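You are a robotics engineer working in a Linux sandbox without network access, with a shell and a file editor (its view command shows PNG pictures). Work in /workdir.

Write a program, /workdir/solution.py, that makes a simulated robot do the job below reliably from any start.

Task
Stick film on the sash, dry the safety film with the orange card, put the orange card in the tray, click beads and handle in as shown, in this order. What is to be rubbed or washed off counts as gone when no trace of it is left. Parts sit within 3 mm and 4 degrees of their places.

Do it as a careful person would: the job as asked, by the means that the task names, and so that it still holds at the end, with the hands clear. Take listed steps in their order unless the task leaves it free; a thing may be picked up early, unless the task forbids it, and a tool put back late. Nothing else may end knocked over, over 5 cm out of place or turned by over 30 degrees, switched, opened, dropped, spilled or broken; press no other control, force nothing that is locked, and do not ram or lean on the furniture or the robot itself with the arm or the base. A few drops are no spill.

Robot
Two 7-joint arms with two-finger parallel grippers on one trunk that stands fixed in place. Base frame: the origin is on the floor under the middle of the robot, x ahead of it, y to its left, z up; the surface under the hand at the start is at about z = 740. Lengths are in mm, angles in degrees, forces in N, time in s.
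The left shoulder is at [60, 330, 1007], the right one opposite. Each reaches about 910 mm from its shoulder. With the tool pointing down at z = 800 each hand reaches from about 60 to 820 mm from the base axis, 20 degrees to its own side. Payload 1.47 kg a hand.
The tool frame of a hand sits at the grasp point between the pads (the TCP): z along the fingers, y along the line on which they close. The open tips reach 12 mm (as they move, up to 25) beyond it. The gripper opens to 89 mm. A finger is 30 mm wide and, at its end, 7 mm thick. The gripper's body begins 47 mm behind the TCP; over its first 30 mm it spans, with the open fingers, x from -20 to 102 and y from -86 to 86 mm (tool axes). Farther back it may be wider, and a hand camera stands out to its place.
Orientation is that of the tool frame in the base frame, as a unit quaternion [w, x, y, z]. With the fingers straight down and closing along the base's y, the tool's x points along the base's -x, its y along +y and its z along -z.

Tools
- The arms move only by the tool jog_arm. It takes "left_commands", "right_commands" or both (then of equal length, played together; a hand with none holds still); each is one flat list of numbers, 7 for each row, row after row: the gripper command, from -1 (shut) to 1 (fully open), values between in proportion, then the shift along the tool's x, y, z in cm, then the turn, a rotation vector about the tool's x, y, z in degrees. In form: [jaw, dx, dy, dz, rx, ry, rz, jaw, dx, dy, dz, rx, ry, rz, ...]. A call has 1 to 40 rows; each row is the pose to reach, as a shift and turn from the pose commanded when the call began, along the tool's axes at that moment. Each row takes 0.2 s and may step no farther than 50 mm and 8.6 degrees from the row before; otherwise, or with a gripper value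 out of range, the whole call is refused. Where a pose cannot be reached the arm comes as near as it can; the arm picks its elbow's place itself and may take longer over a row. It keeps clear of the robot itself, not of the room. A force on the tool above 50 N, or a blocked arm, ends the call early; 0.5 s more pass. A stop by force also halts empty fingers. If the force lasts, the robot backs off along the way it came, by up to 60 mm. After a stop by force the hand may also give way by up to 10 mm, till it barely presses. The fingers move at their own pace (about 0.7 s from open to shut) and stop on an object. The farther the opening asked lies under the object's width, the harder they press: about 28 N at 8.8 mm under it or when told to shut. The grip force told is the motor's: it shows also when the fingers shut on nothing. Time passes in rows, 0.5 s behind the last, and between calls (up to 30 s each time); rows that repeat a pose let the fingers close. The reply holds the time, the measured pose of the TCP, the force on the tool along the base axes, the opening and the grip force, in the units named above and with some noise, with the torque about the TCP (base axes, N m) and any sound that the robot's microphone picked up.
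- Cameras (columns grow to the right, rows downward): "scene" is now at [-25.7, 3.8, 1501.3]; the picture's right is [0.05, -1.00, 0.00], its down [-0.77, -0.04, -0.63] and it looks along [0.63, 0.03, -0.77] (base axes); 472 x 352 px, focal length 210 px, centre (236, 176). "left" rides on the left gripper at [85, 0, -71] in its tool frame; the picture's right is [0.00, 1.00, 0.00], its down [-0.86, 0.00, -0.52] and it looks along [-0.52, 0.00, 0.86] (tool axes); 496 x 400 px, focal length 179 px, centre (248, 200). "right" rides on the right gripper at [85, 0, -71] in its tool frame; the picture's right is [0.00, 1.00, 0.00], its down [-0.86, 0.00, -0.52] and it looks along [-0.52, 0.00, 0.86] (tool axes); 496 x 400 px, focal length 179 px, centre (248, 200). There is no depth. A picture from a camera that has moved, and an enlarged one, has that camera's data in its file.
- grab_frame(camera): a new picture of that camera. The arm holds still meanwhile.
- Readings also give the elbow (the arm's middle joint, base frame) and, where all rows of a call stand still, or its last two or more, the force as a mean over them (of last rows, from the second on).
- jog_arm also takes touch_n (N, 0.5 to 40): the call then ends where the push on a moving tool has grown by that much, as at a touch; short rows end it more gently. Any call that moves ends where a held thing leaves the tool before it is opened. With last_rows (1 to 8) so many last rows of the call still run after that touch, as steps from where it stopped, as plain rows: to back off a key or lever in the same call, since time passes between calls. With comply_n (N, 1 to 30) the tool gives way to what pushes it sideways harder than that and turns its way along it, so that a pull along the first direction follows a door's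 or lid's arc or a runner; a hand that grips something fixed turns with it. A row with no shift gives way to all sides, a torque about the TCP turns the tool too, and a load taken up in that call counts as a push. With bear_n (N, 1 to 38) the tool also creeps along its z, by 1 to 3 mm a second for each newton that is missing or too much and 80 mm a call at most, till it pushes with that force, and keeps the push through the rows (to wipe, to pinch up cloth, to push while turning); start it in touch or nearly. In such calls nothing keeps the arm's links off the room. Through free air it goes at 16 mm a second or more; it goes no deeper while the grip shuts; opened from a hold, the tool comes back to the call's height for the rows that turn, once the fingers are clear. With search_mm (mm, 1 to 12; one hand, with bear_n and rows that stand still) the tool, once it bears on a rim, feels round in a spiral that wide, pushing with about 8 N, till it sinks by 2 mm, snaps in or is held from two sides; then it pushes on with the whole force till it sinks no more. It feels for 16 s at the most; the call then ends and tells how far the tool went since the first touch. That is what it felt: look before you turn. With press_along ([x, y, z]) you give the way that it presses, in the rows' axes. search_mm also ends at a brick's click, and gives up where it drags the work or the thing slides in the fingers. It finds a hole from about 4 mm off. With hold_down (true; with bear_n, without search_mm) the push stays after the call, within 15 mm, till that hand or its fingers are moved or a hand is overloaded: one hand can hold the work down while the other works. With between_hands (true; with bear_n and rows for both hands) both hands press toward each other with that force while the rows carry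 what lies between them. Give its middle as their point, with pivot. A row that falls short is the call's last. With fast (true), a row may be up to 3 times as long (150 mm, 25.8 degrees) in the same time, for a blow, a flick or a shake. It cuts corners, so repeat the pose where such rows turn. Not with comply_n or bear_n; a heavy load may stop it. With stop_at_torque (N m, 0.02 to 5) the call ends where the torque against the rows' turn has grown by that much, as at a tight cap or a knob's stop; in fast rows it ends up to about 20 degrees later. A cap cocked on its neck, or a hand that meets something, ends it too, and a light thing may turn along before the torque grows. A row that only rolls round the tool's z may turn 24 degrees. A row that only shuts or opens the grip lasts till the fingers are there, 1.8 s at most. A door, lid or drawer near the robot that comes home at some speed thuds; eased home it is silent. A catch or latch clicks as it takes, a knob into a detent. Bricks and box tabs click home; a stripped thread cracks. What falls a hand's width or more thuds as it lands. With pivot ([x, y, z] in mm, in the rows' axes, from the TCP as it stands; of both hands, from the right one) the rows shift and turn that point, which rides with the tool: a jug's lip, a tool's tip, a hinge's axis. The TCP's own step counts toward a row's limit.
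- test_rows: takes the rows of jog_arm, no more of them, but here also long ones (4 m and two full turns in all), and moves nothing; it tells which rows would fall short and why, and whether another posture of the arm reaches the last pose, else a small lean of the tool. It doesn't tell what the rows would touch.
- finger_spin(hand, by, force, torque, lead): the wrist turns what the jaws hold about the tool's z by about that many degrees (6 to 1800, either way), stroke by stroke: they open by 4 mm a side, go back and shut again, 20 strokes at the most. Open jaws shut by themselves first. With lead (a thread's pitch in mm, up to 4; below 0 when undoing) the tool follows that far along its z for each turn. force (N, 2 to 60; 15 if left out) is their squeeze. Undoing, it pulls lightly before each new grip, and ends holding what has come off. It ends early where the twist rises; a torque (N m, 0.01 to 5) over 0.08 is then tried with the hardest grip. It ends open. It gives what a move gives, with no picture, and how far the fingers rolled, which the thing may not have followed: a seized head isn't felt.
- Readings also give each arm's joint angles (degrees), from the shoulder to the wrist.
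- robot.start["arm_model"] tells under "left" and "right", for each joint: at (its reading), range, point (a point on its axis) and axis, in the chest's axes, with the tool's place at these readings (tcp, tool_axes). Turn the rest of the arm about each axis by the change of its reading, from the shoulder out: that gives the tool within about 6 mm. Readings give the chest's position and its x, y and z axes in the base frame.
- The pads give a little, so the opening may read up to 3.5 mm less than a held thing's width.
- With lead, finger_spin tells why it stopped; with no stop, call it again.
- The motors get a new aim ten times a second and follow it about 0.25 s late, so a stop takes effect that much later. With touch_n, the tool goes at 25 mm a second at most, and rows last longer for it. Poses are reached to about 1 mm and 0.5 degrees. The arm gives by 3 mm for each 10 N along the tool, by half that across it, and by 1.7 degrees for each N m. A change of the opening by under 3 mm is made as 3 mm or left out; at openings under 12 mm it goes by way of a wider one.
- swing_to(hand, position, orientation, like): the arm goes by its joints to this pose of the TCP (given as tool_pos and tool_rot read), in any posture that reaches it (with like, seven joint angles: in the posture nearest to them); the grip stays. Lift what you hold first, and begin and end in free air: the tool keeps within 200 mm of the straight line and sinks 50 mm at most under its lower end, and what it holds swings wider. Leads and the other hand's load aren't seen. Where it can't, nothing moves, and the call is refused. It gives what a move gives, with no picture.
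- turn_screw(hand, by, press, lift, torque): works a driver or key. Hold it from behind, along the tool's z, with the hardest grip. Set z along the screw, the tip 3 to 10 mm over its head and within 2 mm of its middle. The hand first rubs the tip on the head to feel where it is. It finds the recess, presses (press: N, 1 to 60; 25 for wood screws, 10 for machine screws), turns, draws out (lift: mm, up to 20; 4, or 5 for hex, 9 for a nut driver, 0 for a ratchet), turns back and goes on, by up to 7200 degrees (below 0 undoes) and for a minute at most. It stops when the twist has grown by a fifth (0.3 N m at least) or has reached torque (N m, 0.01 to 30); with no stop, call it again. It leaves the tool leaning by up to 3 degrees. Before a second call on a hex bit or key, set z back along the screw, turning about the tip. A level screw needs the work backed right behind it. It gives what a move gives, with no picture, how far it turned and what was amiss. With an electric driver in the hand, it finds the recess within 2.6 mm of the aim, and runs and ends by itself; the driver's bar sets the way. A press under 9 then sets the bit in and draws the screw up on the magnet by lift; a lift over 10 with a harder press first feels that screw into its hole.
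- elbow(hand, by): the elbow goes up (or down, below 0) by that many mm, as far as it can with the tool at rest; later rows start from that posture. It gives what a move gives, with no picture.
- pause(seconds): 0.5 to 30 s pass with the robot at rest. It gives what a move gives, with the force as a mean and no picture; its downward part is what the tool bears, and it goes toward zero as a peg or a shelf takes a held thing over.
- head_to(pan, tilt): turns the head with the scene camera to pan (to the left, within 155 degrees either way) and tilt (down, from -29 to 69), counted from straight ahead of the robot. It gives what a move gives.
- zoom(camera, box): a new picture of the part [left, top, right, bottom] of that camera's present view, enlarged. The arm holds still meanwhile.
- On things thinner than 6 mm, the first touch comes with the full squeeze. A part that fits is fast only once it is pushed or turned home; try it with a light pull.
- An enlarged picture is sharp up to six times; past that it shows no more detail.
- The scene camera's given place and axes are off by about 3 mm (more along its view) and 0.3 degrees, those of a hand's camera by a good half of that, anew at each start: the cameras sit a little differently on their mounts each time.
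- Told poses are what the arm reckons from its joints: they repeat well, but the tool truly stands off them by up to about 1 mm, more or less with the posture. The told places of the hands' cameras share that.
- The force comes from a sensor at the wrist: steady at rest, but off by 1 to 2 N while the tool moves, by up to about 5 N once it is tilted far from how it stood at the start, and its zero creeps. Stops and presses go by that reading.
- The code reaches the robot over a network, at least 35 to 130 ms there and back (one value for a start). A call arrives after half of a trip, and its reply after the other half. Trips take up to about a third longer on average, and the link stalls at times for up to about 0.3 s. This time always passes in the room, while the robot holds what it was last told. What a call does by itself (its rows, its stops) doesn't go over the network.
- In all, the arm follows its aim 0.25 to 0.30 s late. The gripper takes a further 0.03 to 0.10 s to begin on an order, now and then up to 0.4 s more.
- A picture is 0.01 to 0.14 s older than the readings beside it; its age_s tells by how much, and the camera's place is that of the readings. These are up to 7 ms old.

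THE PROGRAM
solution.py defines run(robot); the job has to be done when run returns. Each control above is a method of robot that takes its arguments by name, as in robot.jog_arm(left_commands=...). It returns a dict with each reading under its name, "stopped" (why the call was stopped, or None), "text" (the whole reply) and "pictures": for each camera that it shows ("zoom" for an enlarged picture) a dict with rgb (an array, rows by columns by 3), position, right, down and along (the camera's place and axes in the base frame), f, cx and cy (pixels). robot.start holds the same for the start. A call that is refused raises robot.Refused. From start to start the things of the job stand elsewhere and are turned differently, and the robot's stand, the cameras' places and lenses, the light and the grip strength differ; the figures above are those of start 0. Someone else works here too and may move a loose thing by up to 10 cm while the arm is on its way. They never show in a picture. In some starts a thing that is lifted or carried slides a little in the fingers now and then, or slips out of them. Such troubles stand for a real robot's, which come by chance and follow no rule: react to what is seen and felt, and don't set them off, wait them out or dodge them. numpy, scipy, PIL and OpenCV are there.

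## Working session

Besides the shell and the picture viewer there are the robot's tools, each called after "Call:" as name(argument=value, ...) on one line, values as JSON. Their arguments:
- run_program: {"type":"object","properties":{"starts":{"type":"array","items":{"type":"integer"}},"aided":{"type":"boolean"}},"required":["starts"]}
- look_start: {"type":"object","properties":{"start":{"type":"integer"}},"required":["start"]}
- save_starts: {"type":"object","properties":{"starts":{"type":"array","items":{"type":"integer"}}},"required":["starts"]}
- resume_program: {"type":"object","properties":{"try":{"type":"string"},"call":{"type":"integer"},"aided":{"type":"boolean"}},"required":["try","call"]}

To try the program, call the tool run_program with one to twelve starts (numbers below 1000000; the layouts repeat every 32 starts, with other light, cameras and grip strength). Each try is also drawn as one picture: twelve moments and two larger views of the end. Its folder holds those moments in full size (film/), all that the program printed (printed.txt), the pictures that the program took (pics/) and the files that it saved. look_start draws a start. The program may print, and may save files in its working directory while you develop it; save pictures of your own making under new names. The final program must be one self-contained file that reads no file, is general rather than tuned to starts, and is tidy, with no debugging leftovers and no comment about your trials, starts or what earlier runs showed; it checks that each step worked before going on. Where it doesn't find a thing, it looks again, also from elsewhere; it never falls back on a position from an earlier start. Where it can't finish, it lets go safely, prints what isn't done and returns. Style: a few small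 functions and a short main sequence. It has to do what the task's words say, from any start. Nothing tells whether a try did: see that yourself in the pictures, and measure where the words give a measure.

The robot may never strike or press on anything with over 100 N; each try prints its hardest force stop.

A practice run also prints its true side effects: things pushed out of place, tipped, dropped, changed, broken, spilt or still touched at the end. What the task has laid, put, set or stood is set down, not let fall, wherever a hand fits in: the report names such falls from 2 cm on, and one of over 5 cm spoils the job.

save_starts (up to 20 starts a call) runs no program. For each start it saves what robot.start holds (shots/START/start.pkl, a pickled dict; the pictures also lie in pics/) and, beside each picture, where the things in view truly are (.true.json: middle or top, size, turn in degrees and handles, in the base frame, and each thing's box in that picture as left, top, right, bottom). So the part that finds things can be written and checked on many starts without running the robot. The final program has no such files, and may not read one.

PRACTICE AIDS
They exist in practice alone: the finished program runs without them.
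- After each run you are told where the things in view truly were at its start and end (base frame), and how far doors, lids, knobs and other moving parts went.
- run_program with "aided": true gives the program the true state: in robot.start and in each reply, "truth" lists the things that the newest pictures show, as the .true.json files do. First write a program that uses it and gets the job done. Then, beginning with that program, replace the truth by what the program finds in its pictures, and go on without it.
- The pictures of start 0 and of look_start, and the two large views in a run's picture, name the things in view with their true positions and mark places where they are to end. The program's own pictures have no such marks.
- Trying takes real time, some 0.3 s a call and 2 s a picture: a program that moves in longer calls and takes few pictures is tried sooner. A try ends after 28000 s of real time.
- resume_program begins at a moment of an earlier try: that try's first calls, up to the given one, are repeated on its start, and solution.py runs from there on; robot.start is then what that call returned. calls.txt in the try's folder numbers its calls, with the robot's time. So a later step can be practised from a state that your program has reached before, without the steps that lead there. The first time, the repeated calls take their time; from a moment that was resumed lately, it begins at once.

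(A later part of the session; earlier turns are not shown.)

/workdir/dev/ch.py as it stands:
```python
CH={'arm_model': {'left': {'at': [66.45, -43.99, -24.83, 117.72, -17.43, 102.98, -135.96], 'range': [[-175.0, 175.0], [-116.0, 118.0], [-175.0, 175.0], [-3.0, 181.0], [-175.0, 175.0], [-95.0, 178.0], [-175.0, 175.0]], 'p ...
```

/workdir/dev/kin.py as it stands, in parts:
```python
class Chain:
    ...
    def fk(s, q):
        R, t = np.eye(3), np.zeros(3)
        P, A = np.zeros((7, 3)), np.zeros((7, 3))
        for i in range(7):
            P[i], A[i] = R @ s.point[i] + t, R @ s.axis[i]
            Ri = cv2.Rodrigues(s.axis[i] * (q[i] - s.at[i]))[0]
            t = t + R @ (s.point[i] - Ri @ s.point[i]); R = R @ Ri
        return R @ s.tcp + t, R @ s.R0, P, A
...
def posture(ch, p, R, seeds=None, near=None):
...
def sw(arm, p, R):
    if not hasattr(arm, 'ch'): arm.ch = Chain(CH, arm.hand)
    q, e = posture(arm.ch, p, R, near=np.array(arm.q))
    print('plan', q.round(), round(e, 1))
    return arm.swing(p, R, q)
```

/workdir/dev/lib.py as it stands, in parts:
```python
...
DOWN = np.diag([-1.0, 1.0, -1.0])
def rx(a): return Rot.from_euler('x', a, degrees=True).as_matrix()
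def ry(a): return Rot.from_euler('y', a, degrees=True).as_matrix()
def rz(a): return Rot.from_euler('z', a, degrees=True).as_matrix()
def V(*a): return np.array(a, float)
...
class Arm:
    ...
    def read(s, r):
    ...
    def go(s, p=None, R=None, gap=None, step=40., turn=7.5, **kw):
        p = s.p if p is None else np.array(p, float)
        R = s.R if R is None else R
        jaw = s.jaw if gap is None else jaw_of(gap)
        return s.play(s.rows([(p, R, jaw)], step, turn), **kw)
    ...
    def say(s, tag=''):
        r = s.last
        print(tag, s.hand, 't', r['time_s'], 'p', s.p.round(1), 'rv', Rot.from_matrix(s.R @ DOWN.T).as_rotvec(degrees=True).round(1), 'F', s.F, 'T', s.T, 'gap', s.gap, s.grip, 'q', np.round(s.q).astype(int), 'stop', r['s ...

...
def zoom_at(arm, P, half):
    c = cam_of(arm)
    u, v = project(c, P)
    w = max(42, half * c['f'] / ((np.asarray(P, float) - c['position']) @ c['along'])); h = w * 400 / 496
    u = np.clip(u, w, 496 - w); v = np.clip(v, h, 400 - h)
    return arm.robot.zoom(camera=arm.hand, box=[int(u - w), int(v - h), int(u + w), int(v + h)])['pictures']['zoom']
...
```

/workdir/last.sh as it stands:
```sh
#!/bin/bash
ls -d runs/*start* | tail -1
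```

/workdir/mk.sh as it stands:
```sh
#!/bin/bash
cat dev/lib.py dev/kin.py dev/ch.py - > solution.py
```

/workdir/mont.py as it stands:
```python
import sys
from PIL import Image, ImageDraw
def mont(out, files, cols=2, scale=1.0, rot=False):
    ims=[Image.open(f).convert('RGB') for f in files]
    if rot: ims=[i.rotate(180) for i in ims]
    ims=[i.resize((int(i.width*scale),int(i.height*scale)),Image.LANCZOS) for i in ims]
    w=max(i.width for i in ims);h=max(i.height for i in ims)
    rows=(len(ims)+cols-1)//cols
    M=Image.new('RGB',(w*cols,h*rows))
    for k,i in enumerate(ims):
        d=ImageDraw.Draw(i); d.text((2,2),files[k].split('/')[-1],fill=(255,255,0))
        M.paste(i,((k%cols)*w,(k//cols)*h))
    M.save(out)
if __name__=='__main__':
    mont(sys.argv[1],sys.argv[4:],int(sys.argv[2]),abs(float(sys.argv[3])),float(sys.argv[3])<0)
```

```bash
cd /workdir; P=$(./last.sh)/pics; head -4 $P/../printed.txt | cut -c1-170; python3 mont.py tmp/a.png 4 -1 $(ls $P/*zoom.png | grep -v /000_)
```

```text
 right t 62.6 p [535.6 -34.6 791.5] rv [  -0.     0.2 -179.8] F [-0.1  0.   1.1] T [-0.03  0.02  0.  ] gap 0.0 21.8 q [ 30  30   2 107  -1  43  32] stop stopped in row 2 
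[{'name': 'safety film', 'centre': [592.0, -98.0, 767.0], 'size': [196.0, 136.0, 0.0], 'yaw': -90.0, 'tilt': 0, 'foot_top_z': [766.0, 767.0]}, {'name': 'orange card', 'ce
plan [ 24.   1.   2. 128.   0.  52. 116.] 0.3
 left t 73.3 p [465.3 135.  818. ] rv [ -0.1   0.1 -89.9] F [-0.3  0.1  0.3] T [-0.02 -0.05  0.01] gap 30.0 0.0 q [ 28  10  -2 132   1  38 115] stop None {}
```

View /workdir/tmp/a.png

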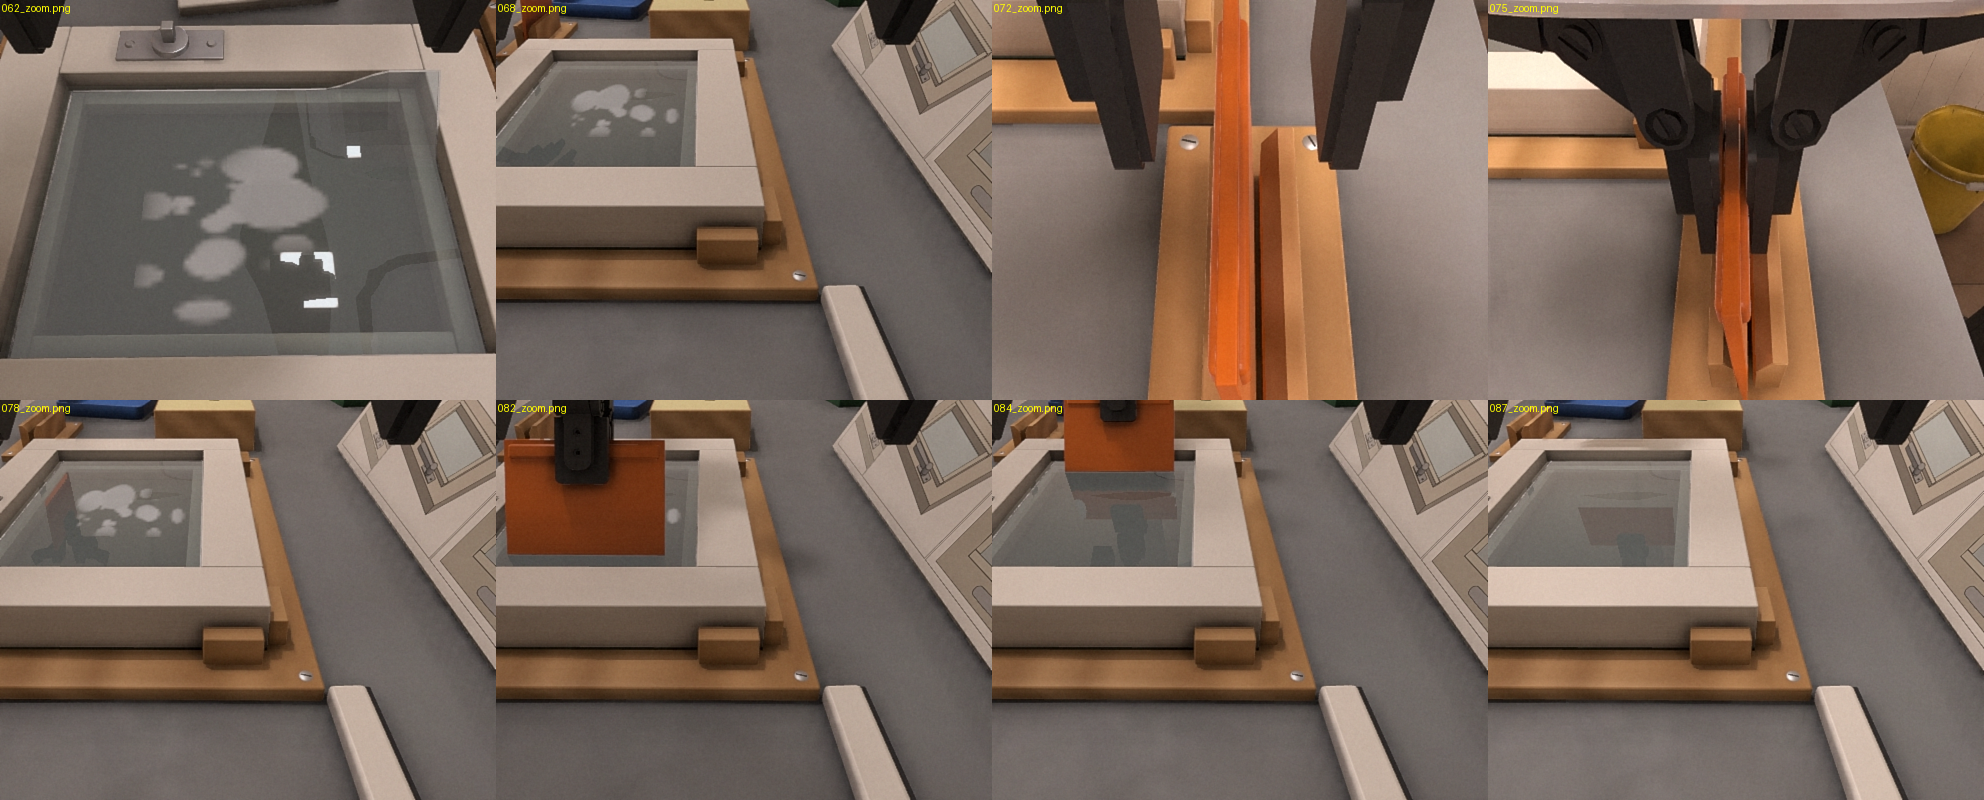

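```bash
cd /workdir; tail -1 runs/014_start0/calls.txt; ./mk.sh <<'E'
def tr(r,*n): print([(t['name'],t['centre'],t['yaw'],t['tilt'],t['foot_top_z']) for t in r['truth'] if any(k in t['name'] for k in n)])
def run(robot):
    L,Rr=Arm(robot,'left'),Arm(robot,'right')
    def shot(): 
        r=robot.zoom(camera='scene',box=[135,155,215,215]); tr(r,'card','drip')
    T=V(512,312,744); Y=rz(-12)
    def ori(p): return Y@rx(p-90)@rz(180)@DOWN
    R=ori(42); e=T+Y@V(0,-45,0)
    L.go(V(520,150,900)); L.go(e+V(0,0,60)-R[:,2]*69,R); L.say()
    L.go(e+V(0,0,-5)-R[:,2]*69,R,touch_n=2); L.say(); shot()
    L.go(gap=26); L.say(); shot()
    def at(p,u,h,g=26):
        R=ori(p); tip=T+Y@V(0,u,h)   # lower finger's inner tip corner
        side=R[:,1]*np.sign(R[2,1])
        return tip+side*g/2-R[:,2]*22,R
    for a in ((50,5,17),(60,18,10),(65,28,7),(65,36,7)):
        L.go(*at(*a),step=4); L.say(a); shot()
    L.go(L.p+V(0,0,120)); shot()
E
```

```text
70 88.9 s zoom
```

Call:
resume_program(try="014_start0", call=70, aided=true)

```text
start 0: the program ran to its end; ended at 105 s after 16 calls; force stops 0; side effects: none; picture: runs/015_start0/film.png
truly, at the start (base frame, mm): safety film middle [644.0, 210.0, 790.0], turned -90.0 degrees; orange card middle [463.0, 135.0, 785.0], turned -90.0 degrees; tray top [512.0, 312.0, 744.0], turned -102.0 degrees; long bead middle [778.0, -457.0, 745.0], turned -91.0 degrees; short bead middle [423.0, -88.0, 745.0], turned -173.0 degrees; long bead middle [735.0, -358.0, 745.0], turned -88.0 degrees; short bead middle [438.0, -338.0, 745.0], turned 168.0 degrees; sash handle middle [617.0, -383.0, 749.0], turned 42.0 degrees; small sash middle [590.0, -100.0, 773.0], turned -90.0 degrees
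truly, at the end (base frame, mm): safety film middle [592.0, -98.0, 767.0], turned -90.0 degrees; orange card middle [506.0, 289.0, 747.0], turned 168.0 degrees; tray top [512.0, 312.0, 744.0], turned -102.0 degrees; long bead middle [778.0, -457.0, 745.0], turned -91.0 degrees; short bead middle [423.0, -88.0, 745.0], turned -173.0 degrees; long bead middle [735.0, -358.0, 745.0], turned -88.0 degrees; short bead middle [438.0, -338.0, 745.0], turned 168.0 degrees; sash handle middle [617.0, -383.0, 749.0], turned 42.0 degrees; drip tray middle [512.0, 312.0, 751.0], turned -102.0 degrees; small sash middle [590.0, -100.0, 773.0], turned -90.0 degrees; sash leaflet middle [910.0, -102.0, 873.0], turned -92.0 degrees; sash stay box middle [880.0, -580.0, 766.0], turned -98.0 degrees; wood filler tub middle [1005.0, -460.0, 785.0], turned -95.0 degrees; glazing packer box middle [910.0, 390.0, 766.0], turned -81.0 degrees
 left t 92.8 p [513.8 317.1 851.1] rv [  7.6  68.5 154.4] F [-1.   1.1 -0.1] T [-0.1  -0.11  0.12] gap 7.6 28.3 q [-33  25  18 113  36  73 -47] stop None {}
 left t 96.2 p [513.8 317.3 789.9] rv [  7.1  68.4 154.2] F [-1.2  0.7 -0.2] T [-0.07 -0.12  0.13] gap 7.9 27.5 q [-32  32  17 113  36  66 -52] stop stopped in row 2 (left hand): the force on the tool changed by as much as was asked; the commanded pose now lies on the row's line, as far along as the tool got {'stopped in row 2 (left hand)': "the force on the tool changed by as much as was asked; the commanded pose now lies on the row's line, as far along as the tool got"}
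[('orange card', [508.0, 293.0, 768.0], 168.0, 50, [742.0, 794.0]), ('drip tray', [512.0, 312.0, 751.0], -102.0, 0, [740.0, 762.0])]
 left t 98.1 p [513.8 318.7 789.7] rv [  7.1  68.6 154.3] F [-0.9  0.8 -0.4] T [-0.11 -0.09  0.11] gap 25.6 0.2 q [-32  32  17 113  36  66 -52] stop None {}
[('orange card', [509.0, 296.0, 764.0], 168.0, 58, [741.0, 786.0]), ('drip tray', [512.0, 312.0, 751.0], -102.0, 0, [740.0, 762.0])]
(50, 5, 17) left t 99.2 p [514.1 321.7 786.2] rv [  6.3  58.  158.4] F [-1.2  1.  -0.4] T [-0.11 -0.14  0.12] gap 25.6 0.4 q [-29  28  16 117  33  60 -49] stop None {}
[('orange card', [506.0, 288.0, 757.0], 168.0, 71, [741.0, 772.0]), ('drip tray', [512.0, 312.0, 751.0], -102.0, 0, [740.0, 762.0])]
(60, 18, 10) left t 100.6 p [515.  329.4 779.2] rv [  4.2  43.2 162.7] F [-0.7  1.1  0.1] T [-0.12 -0.1   0.06] gap 25.6 0.0 q [-25  24  15 121  28  51 -44] stop None {}
[('orange card', [506.0, 289.0, 747.0], 168.0, 87, [741.0, 753.0]), ('drip tray', [512.0, 312.0, 751.0], -102.0, 0, [740.0, 762.0])]
(65, 28, 7) left t 101.9 p [518.  336.3 776.4] rv [  3.7  36.9 164.2] F [-0.8  0.5  0.2] T [-0.07 -0.13  0.06] gap 25.6 0.0 q [-23  23  14 122  25  48 -41] stop None {}
[('orange card', [506.0, 289.0, 747.0], 168.0, 87, [741.0, 753.0]), ('drip tray', [512.0, 312.0, 751.0], -102.0, 0, [740.0, 762.0])]
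(65, 36, 7) left t 103.2 p [518.6 344.6 776.6] rv [  3.9  36.2 164.2] F [-0.8  0.8  0.1] T [-0.1  -0.12  0.06] gap 25.6 0.1 q [-23  23  13 122  24  48 -41] stop None {}
[('orange card', [506.0, 289.0, 747.0], 168.0, 87, [741.0, 753.0]), ('drip tray', [512.0, 312.0, 751.0], -102.0, 0, [740.0, 762.0])]
[('orange card', [506.0, 289.0, 747.0], 168.0, 87, [741.0, 753.0]), ('drip tray', [512.0, 312.0, 751.0], -102.0, 0, [740.0, 762.0])]
```

```bash
cd /workdir; P=$(./last.sh)/pics; head -4 $P/../printed.txt | cut -c1-170; python3 mont.py tmp/a.png 4 1 $(ls $P/*zoom.png | grep -v /000_)
```

```text
 left t 92.8 p [513.8 317.1 851.1] rv [  7.6  68.5 154.4] F [-1.   1.1 -0.1] T [-0.1  -0.11  0.12] gap 7.6 28.3 q [-33  25  18 113  36  73 -47] stop None {}
 left t 96.2 p [513.8 317.3 789.9] rv [  7.1  68.4 154.2] F [-1.2  0.7 -0.2] T [-0.07 -0.12  0.13] gap 7.9 27.5 q [-32  32  17 113  36  66 -52] stop stopped in row 2 (lef
[('orange card', [508.0, 293.0, 768.0], 168.0, 50, [742.0, 794.0]), ('drip tray', [512.0, 312.0, 751.0], -102.0, 0, [740.0, 762.0])]
 left t 98.1 p [513.8 318.7 789.7] rv [  7.1  68.6 154.3] F [-0.9  0.8 -0.4] T [-0.11 -0.09  0.11] gap 25.6 0.2 q [-32  32  17 113  36  66 -52] stop None {}
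```

View /workdir/tmp/a.png

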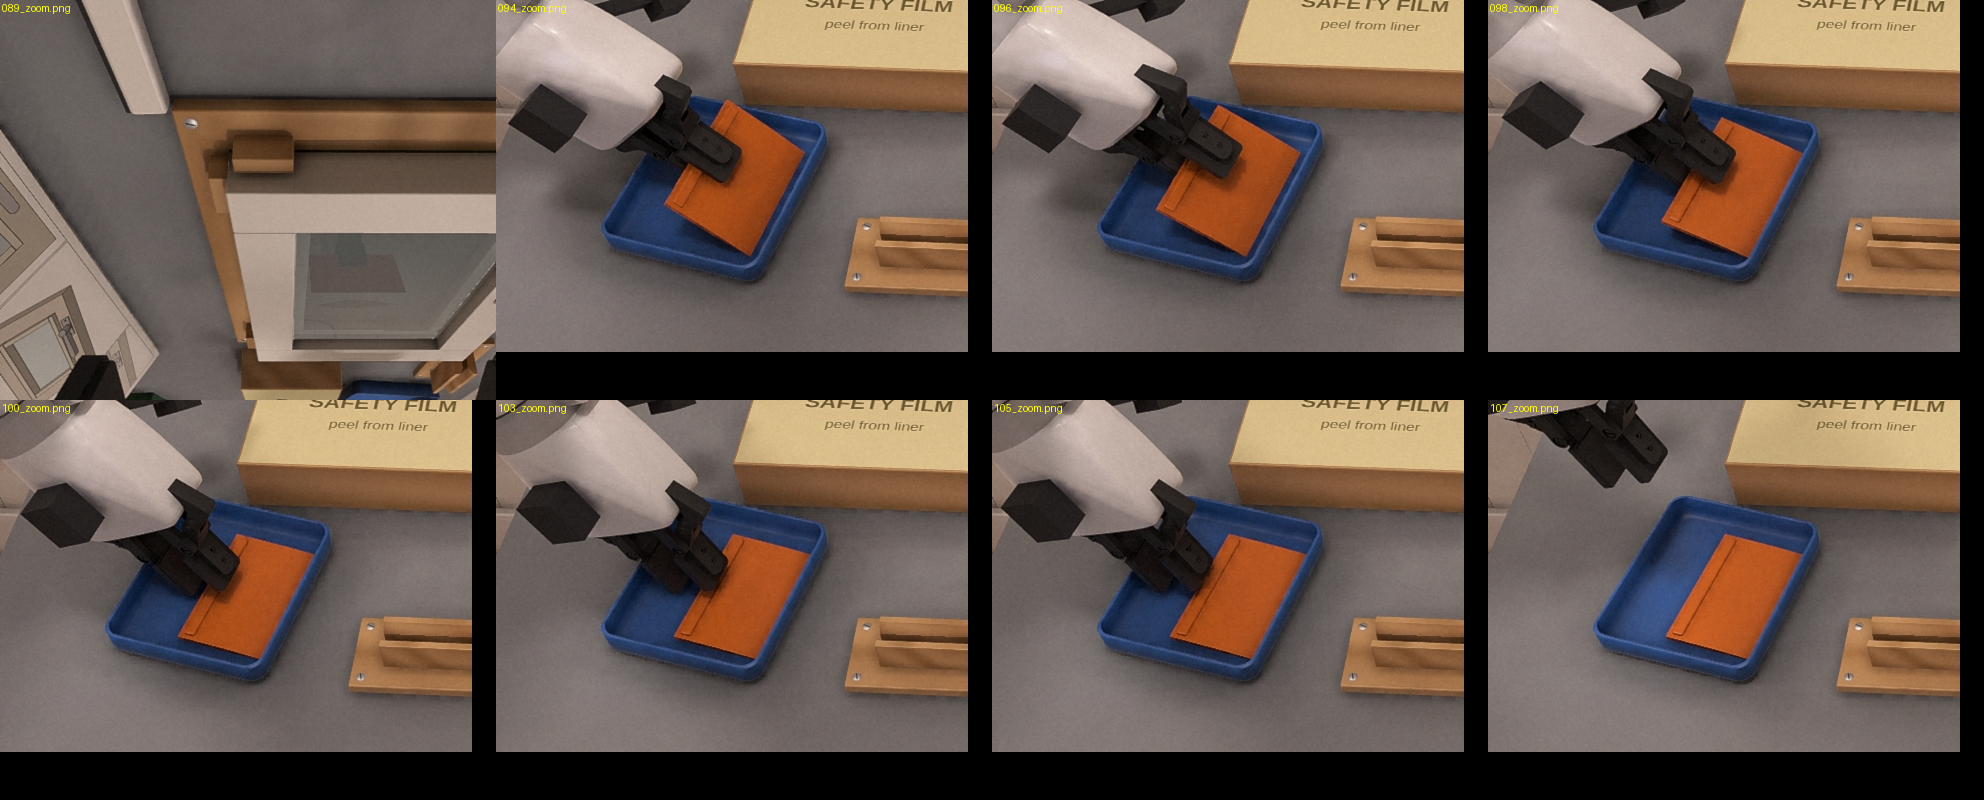

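```bash
cd /workdir; tail -1 runs/015_start0/calls.txt; cat >> dev/lib.py <<'E'
def tr(r,*n): print([(t['name'],t['centre'],t['yaw'],t['tilt'],t['foot_top_z']) for t in r.get('truth',[]) if any(k in t['name'] for k in n)])
def frame(x,z):
    x=np.array(x,float); z=np.array(z,float); z/=np.linalg.norm(z); x=x-z*(x@z); x/=np.linalg.norm(x)
    return np.c_[x,np.cross(z,x),z]
E
cat > t2.py <<'E'
exec(open('dev/lib.py').read()); exec(open('dev/kin.py').read()); exec(open('dev/ch.py').read())
np.set_printoptions(precision=0,suppress=True,linewidth=160)
ch=Chain(CH,'left'); cr=Chain(CH,'right')
for X,Z,yaw in ((450,950,0),(480,930,0),(480,930,30),(520,930,30)):
  Y=rz(yaw)
  c=V(X,-60,Z)
  print(posture(cr,c,Y@rz(90)@DOWN))
  for x in ((1,0,0),(0,0,1),(-1,0,0),(0,0,-1)):
        R=Y@frame(x,(0,-1,0)); p=c+Y@V(0,80,0)
        q,e=posture(ch,p,R); P=ch.fk(np.radians(q))[2]
        print(X,Z,yaw,x,q,round(e,1),'elbow',P[3],'wrist',P[4],P[6])
E
python3 t2.py
```

```text
86 104.5 s zoom
(array([ 29.,   2.,   5., 118.,  -0.,  61., 125.]), 0.31549929497652296)
450 950 0 (1, 0, 0) [  9.  14.   1. 136.  99.  85. -61.] 0.3 elbow [ 182.  310. 1277.] wrist [ 414.  267. 1017.] [450. 170. 950.]
450 950 0 (0, 0, 1) [ 138.  -70. -122.  116. -121.  -43.   29.] 0.0 elbow [ 300.  490. 1080.] wrist [487. 267. 884.] [450. 170. 950.]
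450 950 0 (-1, 0, 0) [  7.  15.   4. 136.  98.  84. 119.] 0.3 elbow [ 183.  312. 1277.] wrist [ 414.  267. 1017.] [450. 170. 950.]
450 950 0 (0, 0, -1) [  8.  14.   2. 136.  99.  85.  29.] 0.2 elbow [ 183.  311. 1277.] wrist [ 414.  267. 1017.] [450. 170. 950.]
(array([ 34.,   8.,  -1., 114.,   0.,  58., 123.]), 0.31367176097016203)
480 930 0 (1, 0, 0) [  5.  22.   4. 130.  97.  84. -62.] 0.3 elbow [ 216.  312. 1260.] wrist [444. 267. 997.] [480. 170. 930.]
480 930 0 (0, 0, 1) [ 142.  -73. -125.  106. -124.  -46.   33.] 0.0 elbow [ 316.  472. 1063.] wrist [522. 267. 867.] [480. 170. 930.]
480 930 0 (-1, 0, 0) [  3.  22.   7. 130.  97.  83. 118.] 0.2 elbow [ 217.  316. 1260.] wrist [444. 267. 997.] [480. 170. 930.]
480 930 0 (0, 0, -1) [  4.  22.   6. 130.  97.  84.  28.] 0.2 elbow [ 216.  314. 1260.] wrist [444. 267. 997.] [480. 170. 930.]
(array([ 32.,   8.,   1., 114.,  -0.,  58.,  93.]), 0.24137197212494893)
480 930 30 (1, 0, 0) [ 23.   4.   3. 155. 143.  73. -78.] 0.0 elbow [ 126.  300. 1296.] wrist [ 303.  215. 1004.] [365. 139. 930.]
480 930 30 (0, 0, 1) [ 131.  -84. -113.  156.  -31.  -50.  -71.] 0.0 elbow [ 290.  519. 1015.] wrist [254. 187. 906.] [365. 139. 930.]
480 930 30 (-1, 0, 0) [ 18.   4.   7. 155. 143.  72. 102.] 0.0 elbow [ 127.  301. 1296.] wrist [ 303.  215. 1004.] [365. 139. 930.]
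480 930 30 (0, 0, -1) [ 21.   4.   5. 155. 143.  73.  12.] 0.0 elbow [ 126.  300. 1296.] wrist [ 303.  215. 1004.] [365. 139. 930.]
(array([ 34.,  14.,  -4., 106.,   1.,  60.,  90.]), 0.22123060330059993)
520 930 30 (1, 0, 0) [ 22.   9.   1. 148. 140.  72. -76.] 0.0 elbow [ 150.  293. 1288.] wrist [ 340.  214. 1004.] [405. 139. 930.]
520 930 30 (0, 0, 1) [ 130.  -86. -112.  150.  -33.  -44.  -69.] 0.0 elbow [ 288.  522. 1010.] wrist [295. 188. 902.] [405. 139. 930.]
520 930 30 (-1, 0, 0) [ 138.  -72. -119.  147.  -42.  -52. -140.] 0.0 elbow [ 303.  489. 1071.] wrist [306. 194. 881.] [405. 139. 930.]
520 930 30 (0, 0, -1) [ 17.   9.   5. 148. 140.  71.  14.] 0.0 elbow [ 152.  297. 1288.] wrist [ 341.  214. 1004.] [405. 139. 930.]
```

```bash
cd /workdir; ./mk.sh <<'E'
def run(robot):
    L,Rr=Arm(robot,'left'),Arm(robot,'right')
    def shot(P,h=90): 
        r=robot.zoom(camera='scene',box=[200,130,300,205]); tr(r,'long'); zoom_at(Rr,P,130); zoom_at(L,P,60)
    R=rz(92)@DOWN
    sw(Rr,V(735,-358,860),R); Rr.go(V(735,-358,800),R,gap=40); Rr.go(V(735,-358,766),R,step=15); Rr.say()
    Rr.go(gap=0); Rr.say()
    Rr.go(V(735,-358,900)); 
    c=V(480,-60,930); R=rz(90)@DOWN
    Rr.go(c+V(0,0,20.5),R); Rr.go(c+V(0,0,20.5),R); Rr.say()
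    RL=frame((0,0,-1),(0,-1,0)); pl=c+V(0,99.5-25+23.5,0)
    sw(L,pl+V(0,70,0),RL); L.go(pl+V(0,40,0),RL,gap=40); L.say(); shot(c+V(0,60,0))
    L.go(pl,RL,step=15); L.say(); L.go(pl,RL,gap=0); L.say(); Rr.read(L.last); Rr.say()
    Rr.go(gap=40); Rr.go(Rr.p+V(0,0,35)); L.read(Rr.last); L.say()
    RL=ry(90)@RL
    L.go(pl,RL,turn=8); L.go(pl,RL); L.say();
    Rr.go(c+V(0,0,10-6+24),R,gap=30); shot(c)
    Rr.go(c+V(0,0,10-6+24),R,gap=0); Rr.say(); L.read(Rr.last); L.say()
    L.go(gap=40); L.go(L.p+V(0,70,0)); shot(c)
E
```

```text
(no output)
```

Call:
resume_program(try="015_start0", call=86, aided=true)

```text
start 0: the program ran to its end; ended at 131 s after 28 calls; force stops 0; side effects: sash long1 is still touched; picture: runs/016_start0/film.png
truly, at the start (base frame, mm): safety film middle [644.0, 210.0, 790.0], turned -90.0 degrees; orange card middle [463.0, 135.0, 785.0], turned -90.0 degrees; tray top [512.0, 312.0, 744.0], turned -102.0 degrees; long bead middle [778.0, -457.0, 745.0], turned -91.0 degrees; short bead middle [423.0, -88.0, 745.0], turned -173.0 degrees; long bead middle [735.0, -358.0, 745.0], turned -88.0 degrees; short bead middle [438.0, -338.0, 745.0], turned 168.0 degrees; sash handle middle [617.0, -383.0, 749.0], turned 42.0 degrees; small sash middle [590.0, -100.0, 773.0], turned -90.0 degrees
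truly, at the end (base frame, mm): safety film middle [592.0, -98.0, 767.0], turned -90.0 degrees; orange card middle [506.0, 289.0, 747.0], turned 168.0 degrees; tray top [512.0, 312.0, 744.0], turned -102.0 degrees; long bead middle [778.0, -457.0, 745.0], turned -91.0 degrees; short bead middle [423.0, -88.0, 745.0], turned -173.0 degrees; long bead middle [480.0, -60.0, 929.0], turned -90.0 degrees; short bead middle [438.0, -338.0, 745.0], turned 168.0 degrees; sash handle middle [617.0, -383.0, 749.0], turned 42.0 degrees; small sash middle [590.0, -100.0, 773.0], turned -90.0 degrees; drip tray middle [512.0, 312.0, 751.0], turned -102.0 degrees; sash leaflet middle [910.0, -102.0, 873.0], turned -92.0 degrees
plan [  8.  49. -17.  64.  14.  69.  79.] 0.0
 right t 108.4 p [ 735.6 -358.1  766.2] rv [ 0.1  0.1 91.9] F [0.  0.2 0.3] T [-0.03 -0.01  0.01] gap 39.6 0.1 q [  8  57 -18  67  17  59  78] stop None {}
 right t 109.6 p [ 735.4 -358.   766. ] rv [ 0.3  0.1 91.9] F [0.  0.  0.9] T [ 0.05  0.   -0.01] gap 19.9 27.1 q [  8  57 -18  67  17  59  78] stop None {}
 right t 114.7 p [480.8 -59.9 950.5] rv [-0.3 -0.3 89.8] F [ 0.3 -0.4 -0.2] T [0.06 0.04 0.  ] gap 19.9 28.4 q [ 44   6 -12 112   1  61 122] stop None {}
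plan [ -3.  21.  -1. 131.  87.  92.  28.] 0.2
 left t 118.2 p [480.   78.5 930.1] rv [-69.1 -68.9 -69.4] F [-0.9  1.3  0.5] T [ 0.07 -0.02  0.13] gap 39.6 0.0 q [ -1  21   2 131  90  89  29] stop None {}
[('long bead', [778.0, -457.0, 745.0], -91.0, 90, [740.0, 751.0]), ('long bead', [480.0, -60.0, 930.0], -90.0, 90, [924.0, 936.0])]
 left t 119.7 p [480.7  37.4 930.5] rv [-69.5 -69.5 -69.2] F [-1.2  1.2  0.9] T [ 0.1  -0.01  0.18] gap 39.6 0.0 q [  2  22   5 130  95  85  28] stop None {}
 left t 121.0 p [479.8  38.3 929.8] rv [-69.2 -69.9 -69.3] F [-0.1  0.4  1.5] T [ 0.04 -0.01  0.16] gap 19.9 27.7 q [  2  22   5 130  95  86  28] stop None {}
 right t 121.0 p [479.9 -59.5 949.9] rv [-0.4 -0.1 90. ] F [-0.5  0.6 -1. ] T [-0.03  0.05  0.05] gap 19.9 28.1 q [ 44   7 -12 112   1  61 122] stop None {}
 left t 122.9 p [479.8  38.5 929.8] rv [-69.2 -69.6 -69.5] F [-0.6  1.1  1. ] T [ 0.15 -0.02  0.07] gap 19.9 27.8 q [  2  21   5 130  95  85  28] stop None {}
 left t 126.7 p [480.8  37.9 929.8] rv [-89.8   0.3   0.4] F [-1.   1.1  0.5] T [ 0.08 -0.02  0.14] gap 19.9 28.1 q [  0  21   7 130  95  84 119] stop None {}
[('long bead', [778.0, -457.0, 745.0], -91.0, 90, [740.0, 751.0]), ('long bead', [480.0, -60.0, 930.0], -90.0, 0, [920.0, 940.0])]
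 right t 129.1 p [480.  -60.3 958.1] rv [ 0.1 -0.1 90.2] F [ 0.1 -0.4  1. ] T [ 0.18 -0.02  0.14] gap 11.2 27.9 q [ 44   6 -12 111   1  63 122] stop None {}
 left t 129.1 p [480.5  37.8 929.8] rv [-89.8   0.4   0.3] F [-1.4  1.2  0.8] T [ 0.07 -0.05 -0.05] gap 19.9 27.8 q [  0  21   7 130  95  85 119] stop None {}
[('long bead', [778.0, -457.0, 745.0], -91.0, 90, [740.0, 751.0]), ('long bead', [480.0, -60.0, 929.0], -90.0, 0, [919.0, 939.0])]
```

```bash
cd /workdir; P=$(./last.sh)/pics; head -4 $P/../printed.txt | cut -c1-170; python3 mont.py tmp/a.png 3 1 $(ls $P/*zoom.png | tail -9)
```

```text
plan [  8.  49. -17.  64.  14.  69.  79.] 0.0
 right t 108.4 p [ 735.6 -358.1  766.2] rv [ 0.1  0.1 91.9] F [0.  0.2 0.3] T [-0.03 -0.01  0.01] gap 39.6 0.1 q [  8  57 -18  67  17  59  78] stop None {}
 right t 109.6 p [ 735.4 -358.   766. ] rv [ 0.3  0.1 91.9] F [0.  0.  0.9] T [ 0.05  0.   -0.01] gap 19.9 27.1 q [  8  57 -18  67  17  59  78] stop None {}
 right t 114.7 p [480.8 -59.9 950.5] rv [-0.3 -0.3 89.8] F [ 0.3 -0.4 -0.2] T [0.06 0.04 0.  ] gap 19.9 28.4 q [ 44   6 -12 112   1  61 122] stop None {}
```

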